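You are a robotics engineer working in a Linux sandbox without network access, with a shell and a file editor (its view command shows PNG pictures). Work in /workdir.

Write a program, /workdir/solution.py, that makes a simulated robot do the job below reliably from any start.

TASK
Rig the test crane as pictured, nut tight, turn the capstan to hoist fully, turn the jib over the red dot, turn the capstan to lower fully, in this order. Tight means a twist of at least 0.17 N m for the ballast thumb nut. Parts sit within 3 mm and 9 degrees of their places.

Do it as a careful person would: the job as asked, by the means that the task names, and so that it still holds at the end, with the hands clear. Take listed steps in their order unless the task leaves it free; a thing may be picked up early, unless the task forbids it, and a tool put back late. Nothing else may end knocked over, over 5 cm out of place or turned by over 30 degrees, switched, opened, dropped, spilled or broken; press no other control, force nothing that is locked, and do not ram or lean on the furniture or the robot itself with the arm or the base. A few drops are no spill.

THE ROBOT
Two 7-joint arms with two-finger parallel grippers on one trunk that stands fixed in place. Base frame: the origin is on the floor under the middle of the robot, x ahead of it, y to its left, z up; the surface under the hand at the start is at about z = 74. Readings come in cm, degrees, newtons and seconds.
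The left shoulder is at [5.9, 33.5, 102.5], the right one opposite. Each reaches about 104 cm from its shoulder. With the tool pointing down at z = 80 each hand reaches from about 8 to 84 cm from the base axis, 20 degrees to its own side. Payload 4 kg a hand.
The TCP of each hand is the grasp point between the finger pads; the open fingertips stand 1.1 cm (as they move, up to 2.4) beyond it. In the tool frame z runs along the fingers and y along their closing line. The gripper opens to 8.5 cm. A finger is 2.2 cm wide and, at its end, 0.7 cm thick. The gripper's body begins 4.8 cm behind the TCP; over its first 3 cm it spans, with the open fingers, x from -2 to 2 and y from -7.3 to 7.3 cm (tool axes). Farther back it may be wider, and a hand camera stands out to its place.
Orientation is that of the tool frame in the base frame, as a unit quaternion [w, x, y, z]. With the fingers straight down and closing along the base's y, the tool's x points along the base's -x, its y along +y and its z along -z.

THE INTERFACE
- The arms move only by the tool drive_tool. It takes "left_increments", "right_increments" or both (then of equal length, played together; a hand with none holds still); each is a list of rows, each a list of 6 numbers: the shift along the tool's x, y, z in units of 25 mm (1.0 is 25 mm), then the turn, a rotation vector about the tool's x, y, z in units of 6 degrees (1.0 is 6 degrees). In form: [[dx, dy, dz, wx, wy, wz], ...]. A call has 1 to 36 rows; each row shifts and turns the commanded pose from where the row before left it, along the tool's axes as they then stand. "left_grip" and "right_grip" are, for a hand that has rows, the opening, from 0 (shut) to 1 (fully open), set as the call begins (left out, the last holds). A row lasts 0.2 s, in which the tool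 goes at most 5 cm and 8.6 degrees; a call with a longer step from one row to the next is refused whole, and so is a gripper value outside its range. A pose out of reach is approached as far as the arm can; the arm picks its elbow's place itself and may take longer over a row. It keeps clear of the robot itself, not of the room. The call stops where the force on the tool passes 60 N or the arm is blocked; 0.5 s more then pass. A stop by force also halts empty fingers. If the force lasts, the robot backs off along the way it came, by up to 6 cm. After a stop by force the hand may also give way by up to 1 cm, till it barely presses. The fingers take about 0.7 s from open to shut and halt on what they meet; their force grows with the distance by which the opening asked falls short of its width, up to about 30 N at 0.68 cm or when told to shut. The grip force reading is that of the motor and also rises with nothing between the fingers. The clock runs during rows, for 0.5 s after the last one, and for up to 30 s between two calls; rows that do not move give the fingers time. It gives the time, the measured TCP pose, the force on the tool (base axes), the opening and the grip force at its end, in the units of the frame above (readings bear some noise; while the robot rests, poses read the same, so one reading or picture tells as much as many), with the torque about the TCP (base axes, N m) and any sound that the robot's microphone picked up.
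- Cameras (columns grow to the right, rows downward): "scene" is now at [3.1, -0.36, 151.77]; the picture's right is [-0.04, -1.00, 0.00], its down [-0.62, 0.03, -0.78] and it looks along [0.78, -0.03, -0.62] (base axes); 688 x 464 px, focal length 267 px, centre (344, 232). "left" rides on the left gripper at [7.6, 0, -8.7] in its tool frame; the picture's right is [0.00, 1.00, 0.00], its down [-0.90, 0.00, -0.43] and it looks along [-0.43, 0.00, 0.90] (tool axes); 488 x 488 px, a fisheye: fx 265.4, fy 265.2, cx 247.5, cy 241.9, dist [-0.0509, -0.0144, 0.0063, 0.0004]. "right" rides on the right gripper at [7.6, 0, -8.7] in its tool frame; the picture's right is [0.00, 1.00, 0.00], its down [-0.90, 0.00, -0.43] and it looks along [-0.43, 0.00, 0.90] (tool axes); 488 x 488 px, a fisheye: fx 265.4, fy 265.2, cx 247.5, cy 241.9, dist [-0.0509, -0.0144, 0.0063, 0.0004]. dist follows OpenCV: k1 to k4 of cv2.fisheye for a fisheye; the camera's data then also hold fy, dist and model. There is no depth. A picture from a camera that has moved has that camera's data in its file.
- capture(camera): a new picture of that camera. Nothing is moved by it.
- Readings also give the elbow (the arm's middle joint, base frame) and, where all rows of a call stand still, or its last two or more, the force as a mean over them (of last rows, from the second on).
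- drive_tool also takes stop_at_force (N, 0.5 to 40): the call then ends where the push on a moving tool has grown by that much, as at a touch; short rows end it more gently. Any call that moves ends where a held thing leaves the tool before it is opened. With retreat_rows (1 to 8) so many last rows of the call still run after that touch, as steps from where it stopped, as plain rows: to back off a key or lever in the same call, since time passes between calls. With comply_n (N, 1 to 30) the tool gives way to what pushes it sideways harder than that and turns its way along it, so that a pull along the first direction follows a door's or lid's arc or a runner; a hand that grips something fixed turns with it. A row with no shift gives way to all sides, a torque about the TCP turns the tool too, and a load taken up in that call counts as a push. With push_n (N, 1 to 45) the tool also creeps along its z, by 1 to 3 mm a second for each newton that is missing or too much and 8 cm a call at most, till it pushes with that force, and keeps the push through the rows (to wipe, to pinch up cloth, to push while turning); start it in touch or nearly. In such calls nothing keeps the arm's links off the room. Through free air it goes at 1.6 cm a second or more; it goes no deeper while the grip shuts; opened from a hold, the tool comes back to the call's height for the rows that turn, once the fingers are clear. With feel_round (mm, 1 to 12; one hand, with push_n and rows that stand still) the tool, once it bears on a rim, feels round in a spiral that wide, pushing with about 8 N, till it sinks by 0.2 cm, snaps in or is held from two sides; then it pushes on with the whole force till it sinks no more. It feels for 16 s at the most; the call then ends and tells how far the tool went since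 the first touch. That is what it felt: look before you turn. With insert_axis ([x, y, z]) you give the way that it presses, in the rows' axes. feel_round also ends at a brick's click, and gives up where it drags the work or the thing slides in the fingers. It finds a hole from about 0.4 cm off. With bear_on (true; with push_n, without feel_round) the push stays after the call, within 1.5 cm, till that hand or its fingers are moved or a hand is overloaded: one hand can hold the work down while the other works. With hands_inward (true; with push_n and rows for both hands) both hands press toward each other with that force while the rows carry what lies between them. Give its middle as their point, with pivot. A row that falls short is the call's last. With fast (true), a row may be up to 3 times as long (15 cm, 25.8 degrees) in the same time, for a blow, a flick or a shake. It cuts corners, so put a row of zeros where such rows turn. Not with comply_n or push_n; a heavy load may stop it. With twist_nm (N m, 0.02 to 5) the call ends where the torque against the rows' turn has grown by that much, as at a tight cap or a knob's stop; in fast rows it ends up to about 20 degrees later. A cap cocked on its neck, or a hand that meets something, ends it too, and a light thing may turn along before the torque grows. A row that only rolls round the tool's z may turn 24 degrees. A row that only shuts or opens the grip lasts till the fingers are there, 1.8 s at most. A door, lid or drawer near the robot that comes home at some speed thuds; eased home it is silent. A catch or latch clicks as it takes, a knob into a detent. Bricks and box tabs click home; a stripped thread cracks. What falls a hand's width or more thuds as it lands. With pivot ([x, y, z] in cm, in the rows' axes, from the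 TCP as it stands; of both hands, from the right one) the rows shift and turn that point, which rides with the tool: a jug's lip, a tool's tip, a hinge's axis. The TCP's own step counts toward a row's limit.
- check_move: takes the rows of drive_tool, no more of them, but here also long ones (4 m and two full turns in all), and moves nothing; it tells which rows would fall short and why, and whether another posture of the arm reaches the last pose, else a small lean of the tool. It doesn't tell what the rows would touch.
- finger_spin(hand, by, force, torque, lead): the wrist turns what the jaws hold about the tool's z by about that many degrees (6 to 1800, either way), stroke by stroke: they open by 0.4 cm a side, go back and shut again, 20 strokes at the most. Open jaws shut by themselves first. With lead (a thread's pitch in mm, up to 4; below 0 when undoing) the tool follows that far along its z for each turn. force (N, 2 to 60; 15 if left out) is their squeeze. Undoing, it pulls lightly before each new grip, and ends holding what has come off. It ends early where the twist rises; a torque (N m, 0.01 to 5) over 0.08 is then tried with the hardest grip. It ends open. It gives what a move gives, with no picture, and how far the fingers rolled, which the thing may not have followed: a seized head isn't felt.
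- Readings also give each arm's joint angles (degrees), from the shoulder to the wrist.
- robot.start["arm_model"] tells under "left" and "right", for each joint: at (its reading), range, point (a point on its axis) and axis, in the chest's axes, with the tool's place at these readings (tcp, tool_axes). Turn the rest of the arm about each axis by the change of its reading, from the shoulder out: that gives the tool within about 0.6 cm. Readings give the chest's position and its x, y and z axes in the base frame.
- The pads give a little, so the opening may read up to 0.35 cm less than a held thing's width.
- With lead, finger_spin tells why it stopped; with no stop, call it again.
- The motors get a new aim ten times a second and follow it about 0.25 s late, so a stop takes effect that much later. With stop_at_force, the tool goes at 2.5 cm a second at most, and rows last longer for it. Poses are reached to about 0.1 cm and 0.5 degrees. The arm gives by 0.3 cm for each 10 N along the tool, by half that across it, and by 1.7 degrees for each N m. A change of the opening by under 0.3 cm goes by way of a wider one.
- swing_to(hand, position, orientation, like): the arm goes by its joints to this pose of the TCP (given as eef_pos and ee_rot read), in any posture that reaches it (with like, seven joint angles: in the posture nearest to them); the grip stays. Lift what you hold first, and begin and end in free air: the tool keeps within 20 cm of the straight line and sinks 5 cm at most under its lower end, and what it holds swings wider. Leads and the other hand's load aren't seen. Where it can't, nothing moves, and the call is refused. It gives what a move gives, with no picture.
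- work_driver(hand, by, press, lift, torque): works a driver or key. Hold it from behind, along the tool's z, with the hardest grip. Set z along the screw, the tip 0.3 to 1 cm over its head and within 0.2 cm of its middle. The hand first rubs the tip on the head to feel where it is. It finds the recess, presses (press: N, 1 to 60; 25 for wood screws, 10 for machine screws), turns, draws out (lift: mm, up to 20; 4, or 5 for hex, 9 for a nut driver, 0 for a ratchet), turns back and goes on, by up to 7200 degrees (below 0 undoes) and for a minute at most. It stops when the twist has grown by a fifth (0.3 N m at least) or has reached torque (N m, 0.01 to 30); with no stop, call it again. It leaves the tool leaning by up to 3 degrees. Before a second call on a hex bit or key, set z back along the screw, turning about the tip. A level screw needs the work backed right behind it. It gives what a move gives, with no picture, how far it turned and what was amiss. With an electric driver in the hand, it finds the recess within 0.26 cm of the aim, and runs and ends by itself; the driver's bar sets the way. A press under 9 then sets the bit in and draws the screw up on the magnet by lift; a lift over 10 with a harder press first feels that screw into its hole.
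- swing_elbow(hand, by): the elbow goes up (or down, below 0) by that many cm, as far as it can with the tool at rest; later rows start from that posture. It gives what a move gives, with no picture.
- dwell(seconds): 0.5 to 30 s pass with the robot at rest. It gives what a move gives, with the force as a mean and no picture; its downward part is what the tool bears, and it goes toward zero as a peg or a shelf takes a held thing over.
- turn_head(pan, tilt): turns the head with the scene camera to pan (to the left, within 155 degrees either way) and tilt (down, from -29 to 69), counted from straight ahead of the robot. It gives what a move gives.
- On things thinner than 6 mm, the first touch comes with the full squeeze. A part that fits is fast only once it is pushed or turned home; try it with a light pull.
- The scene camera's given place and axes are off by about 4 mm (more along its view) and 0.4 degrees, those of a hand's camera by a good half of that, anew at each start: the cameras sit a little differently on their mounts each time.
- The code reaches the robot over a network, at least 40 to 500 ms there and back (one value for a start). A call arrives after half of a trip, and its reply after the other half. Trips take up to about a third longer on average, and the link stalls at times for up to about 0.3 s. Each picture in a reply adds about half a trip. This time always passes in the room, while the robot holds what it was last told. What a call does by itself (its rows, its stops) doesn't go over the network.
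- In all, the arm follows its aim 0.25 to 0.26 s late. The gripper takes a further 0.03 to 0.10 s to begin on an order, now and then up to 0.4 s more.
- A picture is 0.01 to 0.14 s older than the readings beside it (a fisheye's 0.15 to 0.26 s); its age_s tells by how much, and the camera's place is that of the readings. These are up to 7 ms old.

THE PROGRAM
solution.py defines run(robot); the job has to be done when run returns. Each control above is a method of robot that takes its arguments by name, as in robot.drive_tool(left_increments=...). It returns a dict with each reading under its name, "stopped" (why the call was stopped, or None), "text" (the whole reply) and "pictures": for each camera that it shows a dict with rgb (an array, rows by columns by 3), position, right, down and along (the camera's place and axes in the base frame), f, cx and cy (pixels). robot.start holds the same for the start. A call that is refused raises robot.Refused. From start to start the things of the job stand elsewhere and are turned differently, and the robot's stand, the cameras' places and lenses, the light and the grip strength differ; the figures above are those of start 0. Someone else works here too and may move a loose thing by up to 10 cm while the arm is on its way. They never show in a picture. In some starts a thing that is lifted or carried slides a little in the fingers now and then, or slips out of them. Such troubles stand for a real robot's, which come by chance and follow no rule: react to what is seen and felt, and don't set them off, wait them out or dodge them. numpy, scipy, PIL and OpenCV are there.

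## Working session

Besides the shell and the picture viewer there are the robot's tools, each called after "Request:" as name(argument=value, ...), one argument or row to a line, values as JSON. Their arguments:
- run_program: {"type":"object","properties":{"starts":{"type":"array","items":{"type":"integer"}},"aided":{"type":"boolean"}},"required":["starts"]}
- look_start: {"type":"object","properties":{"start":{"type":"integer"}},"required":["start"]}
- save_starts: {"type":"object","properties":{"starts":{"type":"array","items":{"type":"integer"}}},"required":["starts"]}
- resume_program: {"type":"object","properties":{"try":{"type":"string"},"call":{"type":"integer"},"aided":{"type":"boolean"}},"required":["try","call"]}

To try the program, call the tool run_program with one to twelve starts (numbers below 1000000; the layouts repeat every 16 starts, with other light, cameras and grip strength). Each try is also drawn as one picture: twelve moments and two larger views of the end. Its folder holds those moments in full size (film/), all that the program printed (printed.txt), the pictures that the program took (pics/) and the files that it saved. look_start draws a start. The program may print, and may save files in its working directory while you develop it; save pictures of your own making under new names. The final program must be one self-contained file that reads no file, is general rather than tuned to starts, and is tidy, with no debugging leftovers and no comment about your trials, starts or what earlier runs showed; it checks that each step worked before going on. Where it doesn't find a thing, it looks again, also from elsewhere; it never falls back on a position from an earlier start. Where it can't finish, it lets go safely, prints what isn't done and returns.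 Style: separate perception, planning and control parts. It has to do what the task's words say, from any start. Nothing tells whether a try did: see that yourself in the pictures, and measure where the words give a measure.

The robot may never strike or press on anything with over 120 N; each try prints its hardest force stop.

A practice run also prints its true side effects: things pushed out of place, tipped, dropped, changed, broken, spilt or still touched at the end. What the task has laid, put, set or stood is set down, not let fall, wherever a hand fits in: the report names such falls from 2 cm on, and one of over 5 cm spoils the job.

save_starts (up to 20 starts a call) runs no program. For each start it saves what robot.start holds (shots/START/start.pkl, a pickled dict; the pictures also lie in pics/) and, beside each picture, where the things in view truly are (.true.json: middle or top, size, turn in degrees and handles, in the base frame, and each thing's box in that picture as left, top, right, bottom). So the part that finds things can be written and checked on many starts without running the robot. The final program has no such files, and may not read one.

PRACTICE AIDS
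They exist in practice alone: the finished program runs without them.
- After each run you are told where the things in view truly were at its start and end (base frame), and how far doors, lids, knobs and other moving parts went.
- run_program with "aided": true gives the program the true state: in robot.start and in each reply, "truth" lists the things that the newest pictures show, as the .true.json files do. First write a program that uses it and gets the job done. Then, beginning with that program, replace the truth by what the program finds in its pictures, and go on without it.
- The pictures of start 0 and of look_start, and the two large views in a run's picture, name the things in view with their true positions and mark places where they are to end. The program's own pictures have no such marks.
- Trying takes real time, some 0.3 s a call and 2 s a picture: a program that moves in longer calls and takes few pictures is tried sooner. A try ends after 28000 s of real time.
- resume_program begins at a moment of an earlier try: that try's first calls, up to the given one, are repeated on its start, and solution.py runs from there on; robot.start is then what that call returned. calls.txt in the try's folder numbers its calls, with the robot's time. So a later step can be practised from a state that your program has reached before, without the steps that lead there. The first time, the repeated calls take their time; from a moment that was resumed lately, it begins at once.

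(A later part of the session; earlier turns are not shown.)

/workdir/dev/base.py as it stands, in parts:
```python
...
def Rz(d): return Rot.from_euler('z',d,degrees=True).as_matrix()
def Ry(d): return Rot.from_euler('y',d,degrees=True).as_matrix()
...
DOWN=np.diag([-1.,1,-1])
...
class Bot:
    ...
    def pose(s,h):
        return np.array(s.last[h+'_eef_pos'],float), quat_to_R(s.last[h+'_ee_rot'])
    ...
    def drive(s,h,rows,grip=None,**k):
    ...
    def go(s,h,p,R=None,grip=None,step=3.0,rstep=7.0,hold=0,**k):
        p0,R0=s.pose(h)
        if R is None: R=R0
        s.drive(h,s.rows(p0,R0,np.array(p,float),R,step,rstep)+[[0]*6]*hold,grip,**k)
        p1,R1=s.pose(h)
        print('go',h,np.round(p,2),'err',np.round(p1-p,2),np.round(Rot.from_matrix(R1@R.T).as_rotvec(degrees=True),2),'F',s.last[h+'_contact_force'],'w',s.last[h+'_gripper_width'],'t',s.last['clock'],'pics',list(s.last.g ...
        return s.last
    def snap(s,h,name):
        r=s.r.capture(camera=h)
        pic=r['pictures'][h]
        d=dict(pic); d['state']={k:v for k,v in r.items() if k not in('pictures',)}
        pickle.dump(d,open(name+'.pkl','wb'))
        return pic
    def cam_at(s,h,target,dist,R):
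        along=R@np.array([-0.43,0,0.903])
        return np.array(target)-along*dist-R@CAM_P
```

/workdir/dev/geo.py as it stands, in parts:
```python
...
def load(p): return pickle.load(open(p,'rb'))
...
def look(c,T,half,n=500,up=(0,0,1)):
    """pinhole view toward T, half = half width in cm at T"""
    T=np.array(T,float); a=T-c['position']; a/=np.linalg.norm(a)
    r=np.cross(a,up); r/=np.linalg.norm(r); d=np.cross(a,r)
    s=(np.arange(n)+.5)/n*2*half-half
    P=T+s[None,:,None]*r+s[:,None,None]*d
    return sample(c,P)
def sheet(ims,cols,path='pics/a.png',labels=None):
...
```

View /workdir/pics/a.png

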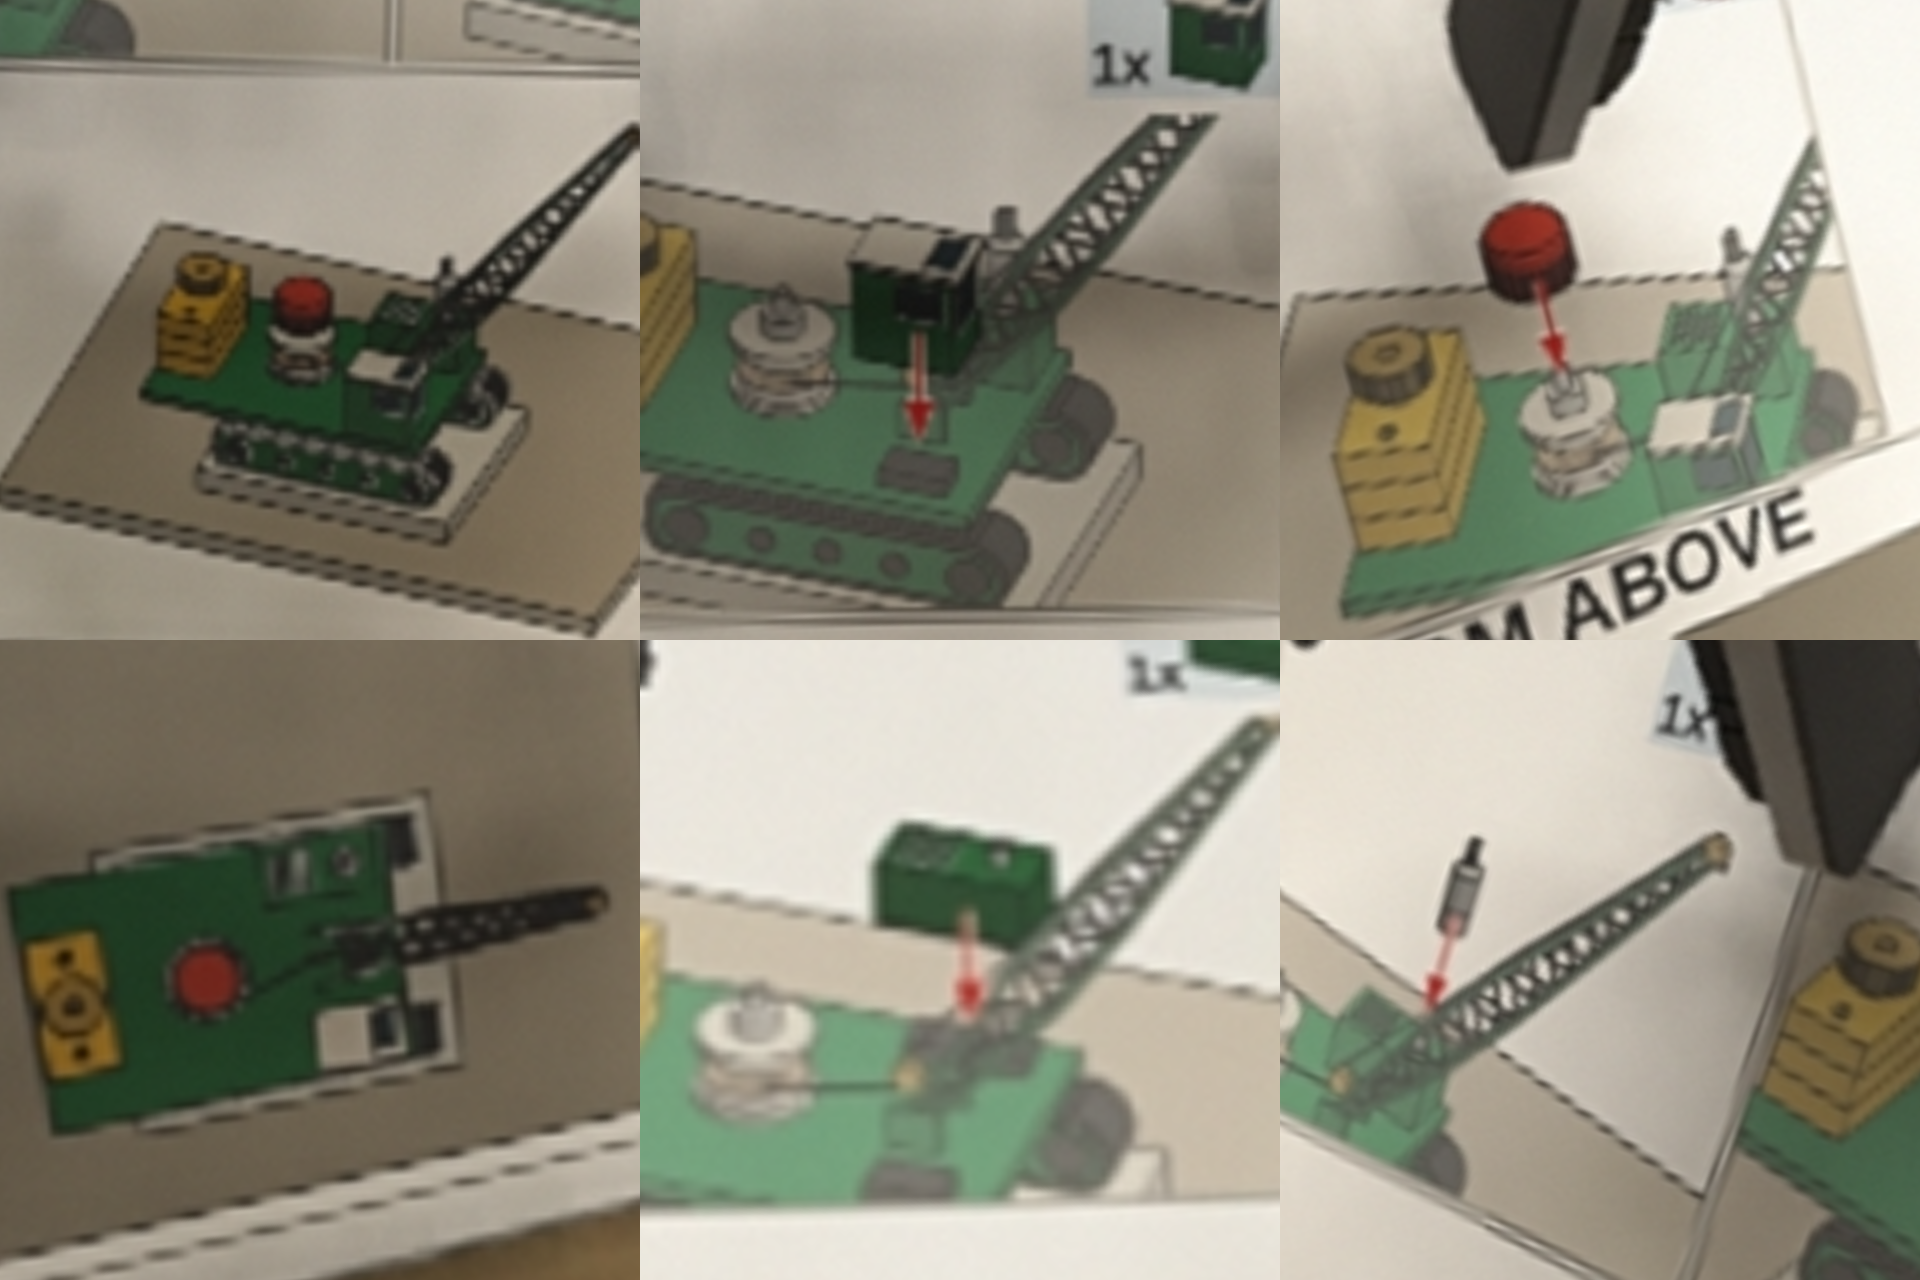

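View /workdir/pics/b.png

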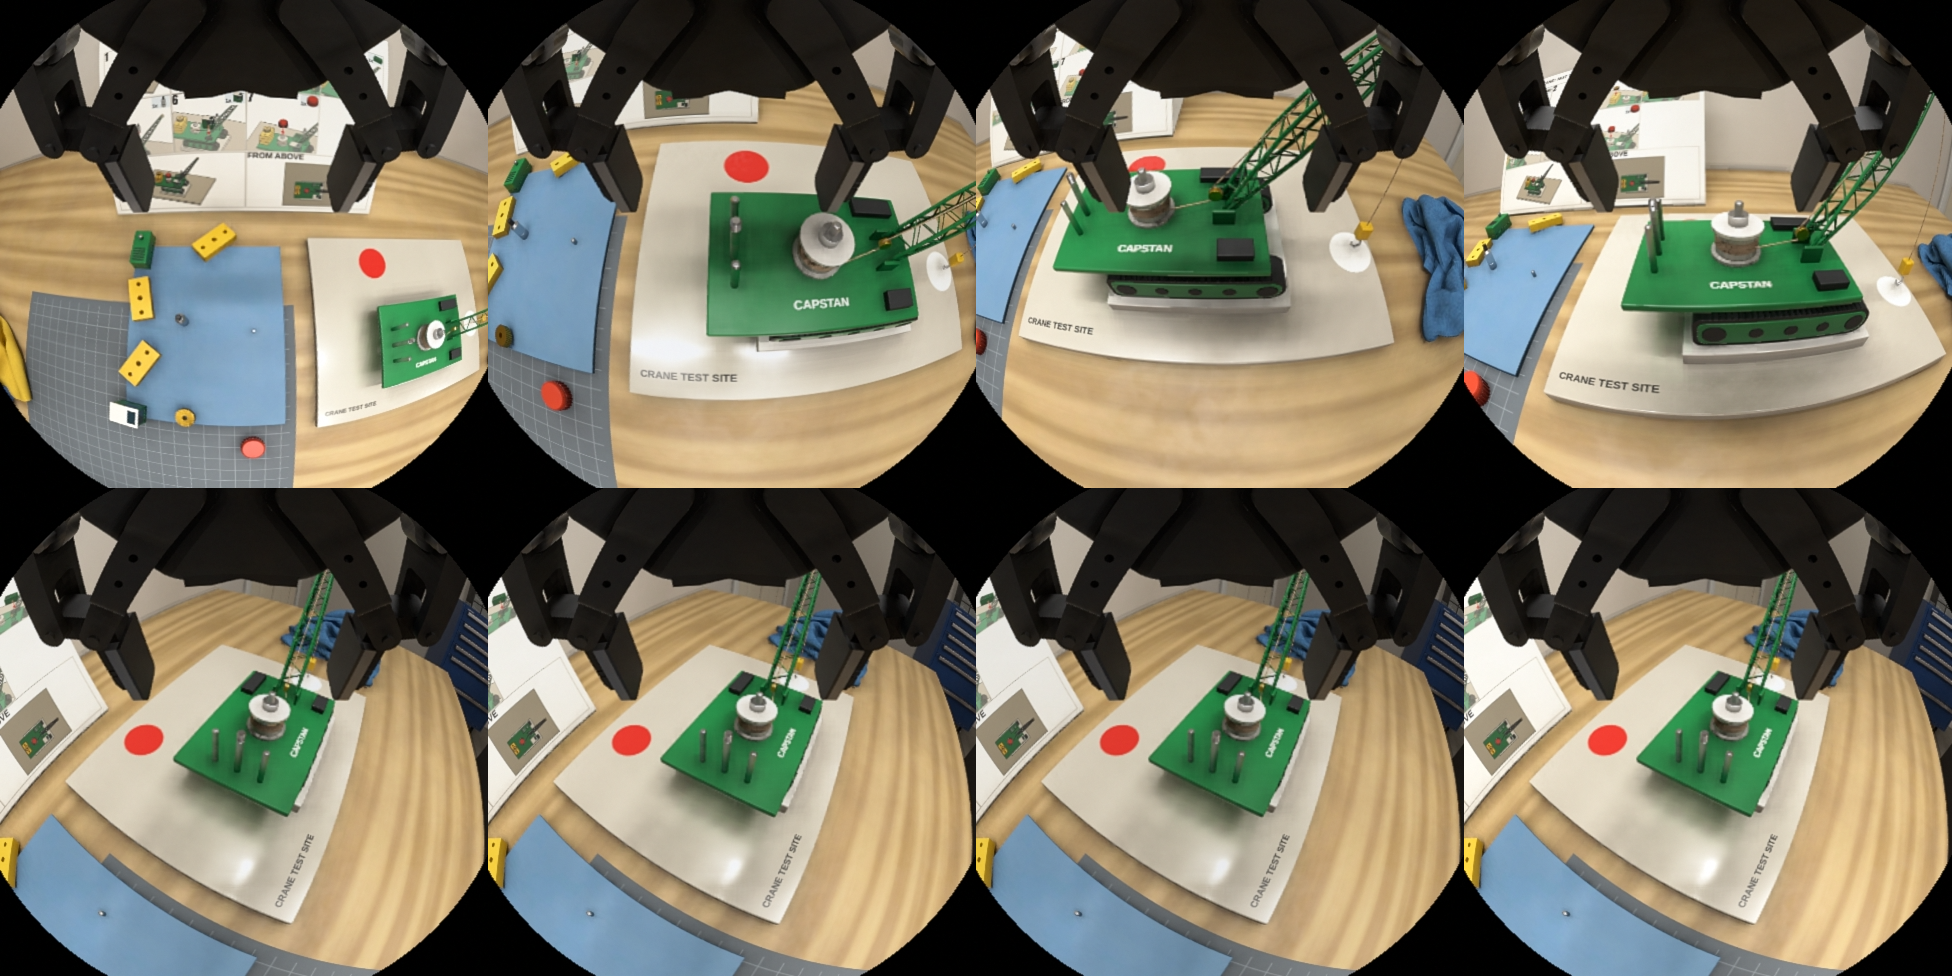

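```bash
cd /workdir; python3 -c "
import sys;sys.path.insert(0,'dev')
from geo import *
L=lambda n:load(f'runs/004_start0/{n}.pkl')
ims=[look(L('k4'),[62.5,-7.5,82.5],4,480),look(L('k3'),[62.5,-7.5,82.5],4,480),look(L('k1'),[62.5,-7.5,82.5],4,480),look(L('k2'),[62.5,-7.5,82.5],4,480),
look(L('k4'),[62.5,-14,82.5],3,480),look(L('k3'),[62.5,-14,82.5],3,480),look(L('k1'),[62.5,-14,82.5],3,480),look(L('k2'),[62.5,-14,82.5],3,480)]
sheet(ims,4)
ims=[]
for k in range(3):
  for nm,T in [('hood',[77.4,23.6,76.2]),('stack',[67.6,17,76.5]),('cab',[54.3,23.8,76.6]),('nut',[54.7,16.5,75.3]),('knob',[50.2,8.2,74.9])]:
    ims.append(look(L(nm+str(k)),T,3.2,380,up=(0.01,0,1)))
sheet(ims,5,'pics/b.png')
"
```

```text
(no output)
```

View /workdir/pics/a.png

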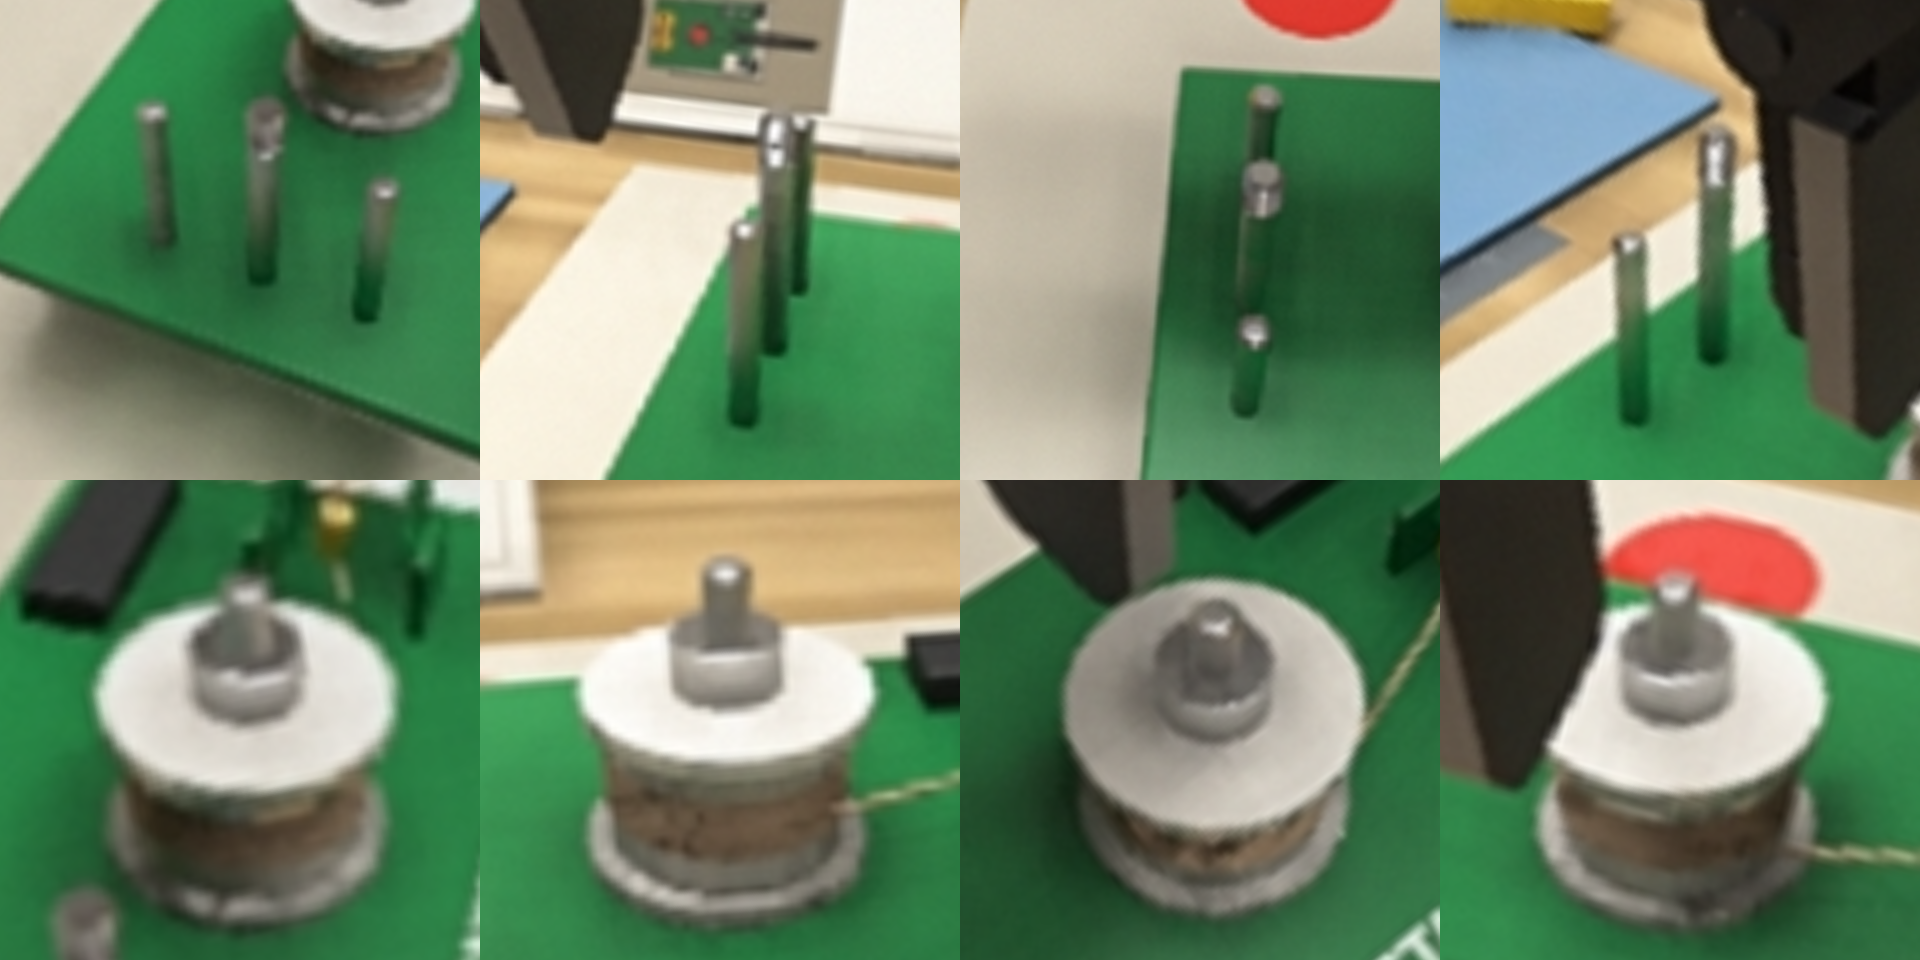

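View /workdir/pics/b.png

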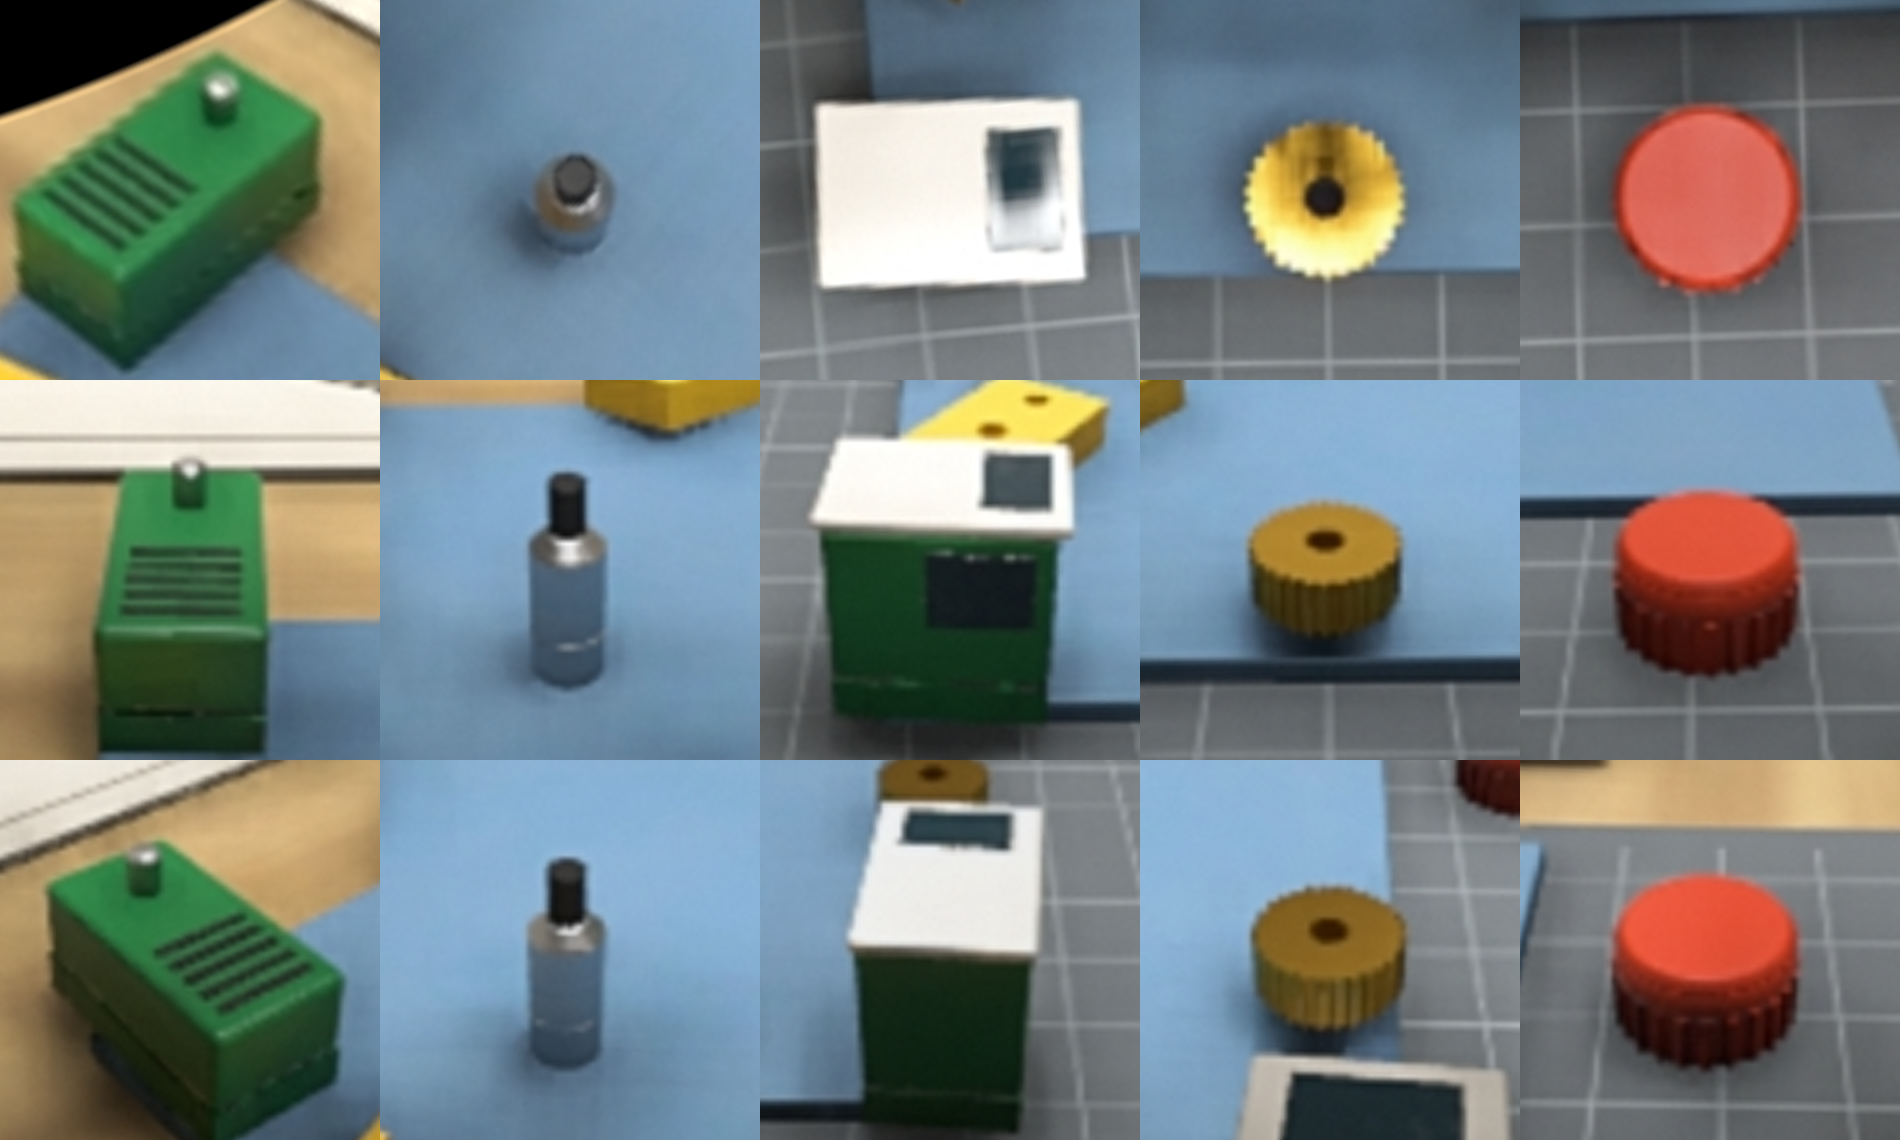

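```bash
cd /workdir; cat > dev/e3.py <<'E'
def run(robot):
    b=Bot(robot); h='right'
    log=[]
    def st(tag):
        p,R=b.pose(h)
        print(tag,p,np.round(Rot.from_matrix(R@DOWN.T).as_rotvec(degrees=True),2),b.last[h+'_joint angles'],b.last[h+'_contact_force'],b.last['clock'])
    b.go(h,[44,-8,100],DOWN); st('a')
    r=robot.check_move(right_increments=[[0,0,0,0,0,-10],[0,20,0,0,0,0]]); print(r)
    r=robot.check_move(right_increments=[[0,0,0,0,0,30]]); print(r)
    b.go(h,[44,-8,80],Rz(-90)@DOWN); st('b')
    for i in range(3):
        b.drive(h,[[0]*6]); st('zero')
    for d in [.02,.02,.02,.02,-.02,-.02,-.02,-.02,.05,.05,-.05,-.05,.1,.1,-.1,-.1,.5,-.5]:
        b.drive(h,[[d/2.5,0,0,0,0,0]]); st('dx %g'%d)
    for d in [.05,.05,-.05,-.05,.2,-.2]:
        b.drive(h,[[0,d/2.5,0,0,0,0]]); st('dy %g'%d)
    for d in [1,1,-1,-1]:
        b.drive(h,[[0,0,d/2.5,0,0,0]]); st('dz %g'%d)
    for g in [1.0,0.7,0.4,0.0]:
        b.go(h,[44,-8,77.5],Rz(-90)@DOWN,grip=g,hold=3)
        b.snap(h,'grip%g'%g)
        b.drive(h,[[0,0,.1,0,0,0]]*12,stop_at_force=3); st('touch %g w=%g'%(g,b.last['right_gripper_width']))
        b.last=robot.dwell(seconds=0.5); st('dwell')
    print(b.last['text'])
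    b.go(h,[44,-8,97],Rz(-90)@DOWN,grip=1)
    def view(name,T,dist,yaw,pitch,h='right'):
        R=Rz(yaw)@Ry(-pitch)@DOWN
        p=b.cam_at(h,T,dist,R)
        b.go(h,p,R,hold=2); b.snap(h,name); st(name)
    view('r0',[60,-12,81],22,0,0)
    view('r1',[60,-12,81],22,-45,0)
    view('r2',[62.5,-12,81],22,-90,0)
    view('r3',[62.5,-7,81],17,-90,0)
    view('r4',[62.5,-15,81],17,-90,0)
    view('r5',[62.5,-12,81],22,-90,-20)
    view('r6',[64,-12,81],22,-135,0)
    view('r7',[65,-12,81],22,-180,0)
    view('r8',[68,-18,81],17,-180,0)
    view('r9',[62.5,-10,81],22,-180,-20)
    view('r10',[62.5,-10,81],22,-90,0)
    view('r11',[60,-10,81],20,-45,25)
    view('r12',[58,-14,81],20,0,0)
    view('r13',[57,-19,81],16,0,0)
    view('r14',[58,-16,82],20,0,35)
E
cat dev/base.py dev/e3.py > solution.py
```

```text
(no output)
```

Request:
run_program(
  starts=[0],
)

```text
start 0: the program ran to its end; ended at 96 s after 82 calls; force stops 0; side effects: none; picture: runs/005_start0/film.png
truly, at the start (base frame, cm): ballast slab middle [70.3, 23.1, 75.2], turned -77.0 degrees; ballast slab middle [78.9, 13.3, 75.1], turned 43.0 degrees; ballast slab middle [61.4, 22.7, 75.2], turned -125.0 degrees; ballast thumb nut middle [54.7, 16.5, 75.3], turned -48.0 degrees; engine hood middle [77.4, 23.6, 76.2], turned -2.0 degrees; exhaust stack middle [67.6, 17.0, 76.5], turned -147.0 degrees; crane cab middle [54.3, 23.8, 76.6], turned -95.0 degrees; capstan knob middle [50.2, 8.2, 74.9], turned -119.0 degrees; capstan middle [62.5, -14.1, 82.1], turned to -0.0 degrees (shut 0.0, open 300.0); jib middle [62.5, -18.4, 83.7], turned to 0.0 degrees (shut 0.0, open 170.0); hook block middle [62.5, -32.3, 80.0], slid to -0.0 (shut -0.1, open 8.2); crane test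 site middle [66.0, -17.5, 77.0], turned -90.0 degrees; crane parts board middle [66.0, 14.5, 74.7], turned -90.0 degrees; yellow duster middle [58.5, 55.8, 75.6]; blue club t-shirt middle [60.5, -51.5, 77.1]; blue bench towel middle [44.5, 59.0, 75.6]
truly, at the end (base frame, cm): ballast slab middle [70.3, 23.1, 75.2], turned -77.0 degrees; ballast slab middle [78.9, 13.3, 75.1], turned 43.0 degrees; ballast slab middle [61.4, 22.7, 75.2], turned -125.0 degrees; ballast thumb nut middle [54.7, 16.5, 75.3], turned -48.0 degrees; engine hood middle [77.4, 23.6, 76.2], turned -2.0 degrees; exhaust stack middle [67.6, 17.0, 76.5], turned -147.0 degrees; crane cab middle [54.3, 23.8, 76.6], turned -95.0 degrees; capstan knob middle [50.2, 8.2, 74.9], turned -119.0 degrees; capstan middle [62.5, -14.1, 82.1], turned to -0.0 degrees (shut 0.0, open 300.0); jib middle [62.5, -18.4, 83.7], turned to 0.0 degrees (shut 0.0, open 170.0); crane test site middle [66.0, -17.5, 77.0], turned -90.0 degrees; hook block middle [62.5, -32.3, 80.0], slid to -0.0 (shut -0.1, open 8.2); crane parts board middle [66.0, 14.5, 74.7], turned -90.0 degrees; blue club t-shirt middle [60.5, -51.5, 77.1]; yellow duster middle [58.5, 55.8, 75.6]; blue bench towel middle [44.5, 59.0, 75.6]
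truly, parts that move: capstan turns from 0 (shut) to 300 (open) degrees: -0 at the start, -0 to -0 on the way, -0 at the end; jib turns from 0 (shut) to 170 (open) degrees: 0 at the start, 0 to 0 on the way, 0 at the end; hook block slides from -1 (shut) to 82 (open) mm: -0 at the start, -0 to -0 on the way, -0 at the end; hoist rope turns from -60 (shut) to 60 (open) degrees: -0 at the start, -0 to -0 on the way, -0 at the end
2.6
r4 [ 62.72 -15.25  87.66] [ -0.13  -0.25 -90.  ] [9.1, 48.3, -17.5, 66.5, 14.4, 67.3, 63.3] [0.1, -1.1, 0.5] 68.8
go right [ 62.5  -14.07  92.13] err [ 0.   -0.01  0.03] [ 0.04  0.   -0.  ] F [-0.3, 0.0, -0.1] w 8.53 t 70.7 pics [] dt 2.5
r5 [ 62.5  -14.08  92.16] [ 15.73  15.73 -89.  ] [-6.1, 45.6, -29.0, 70.3, 1.1, 62.8, 75.4] [-0.3, 0.0, -0.1] 70.7
go right [ 65.32 -10.68  92.17] err [-0.13  0.01 -0.16] [ 0.21  0.09 -0.23] F [-0.1, -0.2, 0.7] w 8.53 t 73.7 pics [] dt 4.0
r6 [ 65.19 -10.67  92.01] [  -0.      0.29 -135.23] [17.6, 50.8, -7.3, 50.9, 5.5, 78.6, 21.5] [-0.1, -0.2, 0.7] 73.7
go right [ 66.86 -12.    92.17] err [-0.01 -0.06  0.  ] [-0.34  0.23  0.23] F [-0.2, -1.0, -0.5] w 8.53 t 76.4 pics [] dt 3.4
r7 [ 66.85 -12.06  92.17] [  -0.36   -0.54 -179.77] [19.8, 52.6, 2.2, 46.4, -1.5, 81.3, -18.0] [-0.2, -1.0, -0.5] 76.4
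go right [ 67.71 -18.    87.65] err [-0.16 -0.04  0.02] [ 0.11 -0.34 -0.11] F [-0.2, -0.2, 0.1] w 8.53 t 78.4 pics [] dt 1.5
r8 [ 67.55 -18.04  87.67] [ -0.54  -0.18 179.88] [14.3, 52.0, 1.8, 56.0, -1.6, 71.5, -12.7] [-0.2, -0.2, 0.1] 78.4
go right [ 60.43 -10.    92.13] err [ 0.   -0.12  0.01] [ 0.15  0.19 -0.21] F [0.6, 0.8, -0.3] w 8.53 t 80.5 pics [] dt 3.0
r9 [ 60.43 -10.12  92.14] [-30.92  -0.18 177.09] [32.5, 32.8, 8.2, 89.1, 6.5, 40.7, -30.8] [0.6, 0.8, -0.3] 80.5
go right [62.5  -8.14 92.17] err [ 0.1   0.21 -0.01] [ 0.   -0.32  0.49] F [0.0, -0.7, 0.2] w 8.53 t 84.6 pics [] dt 6.2
r10 [62.6  -7.93 92.16] [  0.25  -0.25 -89.51] [15.6, 49.7, -20.2, 55.4, 15.8, 77.0, 57.9] [0.0, -0.7, 0.2] 84.6
go right [56.56 -6.56 89.06] err [ 0.07  0.12 -0.01] [ 0.05  0.07 -0.2 ] F [0.1, 0.7, 0.3] w 8.53 t 87.6 pics [] dt 4.0
r11 [56.63 -6.44 89.05] [ -9.84 -23.6  -44.47] [30.9, 43.5, -17.6, 79.5, 41.5, 64.9, 70.5] [0.1, 0.7, 0.3] 87.6
go right [ 57.   -14.    90.36] err [ 0.   -0.13  0.06] [-0.11 -0.11 -0.11] F [0.3, 0.4, 0.2] w 8.53 t 90.5 pics [] dt 3.6
r12 [ 57.   -14.13  90.42] [-0.11 -0.11 -0.11] [-1.1, 45.1, -41.0, 76.9, 30.1, 68.7, 137.7] [0.3, 0.4, 0.2] 90.5
go right [ 57.72 -19.    86.75] err [ 0.02 -0.09 -0.06] [-0.11  0.34 -0.11] F [0.7, -0.6, 0.0] w 8.53 t 92.5 pics [] dt 1.3
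r13 [ 57.74 -19.09  86.69] [-0.11  0.34 -0.11] [-6.6, 47.1, -40.1, 81.2, 31.8, 63.6, 141.1] [0.7, -0.6, 0.0] 92.5
go right [ 51.81 -16.    89.09] err [-0.13  0.06  0.03] [-0.03 -0.17  0.11] F [0.0, 0.2, 0.5] w 8.53 t 95.5 pics [] dt 3.8
r14 [ 51.68 -15.94  89.12] [  0.   -35.17   0.12] [28.0, 23.0, -4.2, 125.7, 89.6, 19.1, 64.4] [0.0, 0.2, 0.5] 95.5
```

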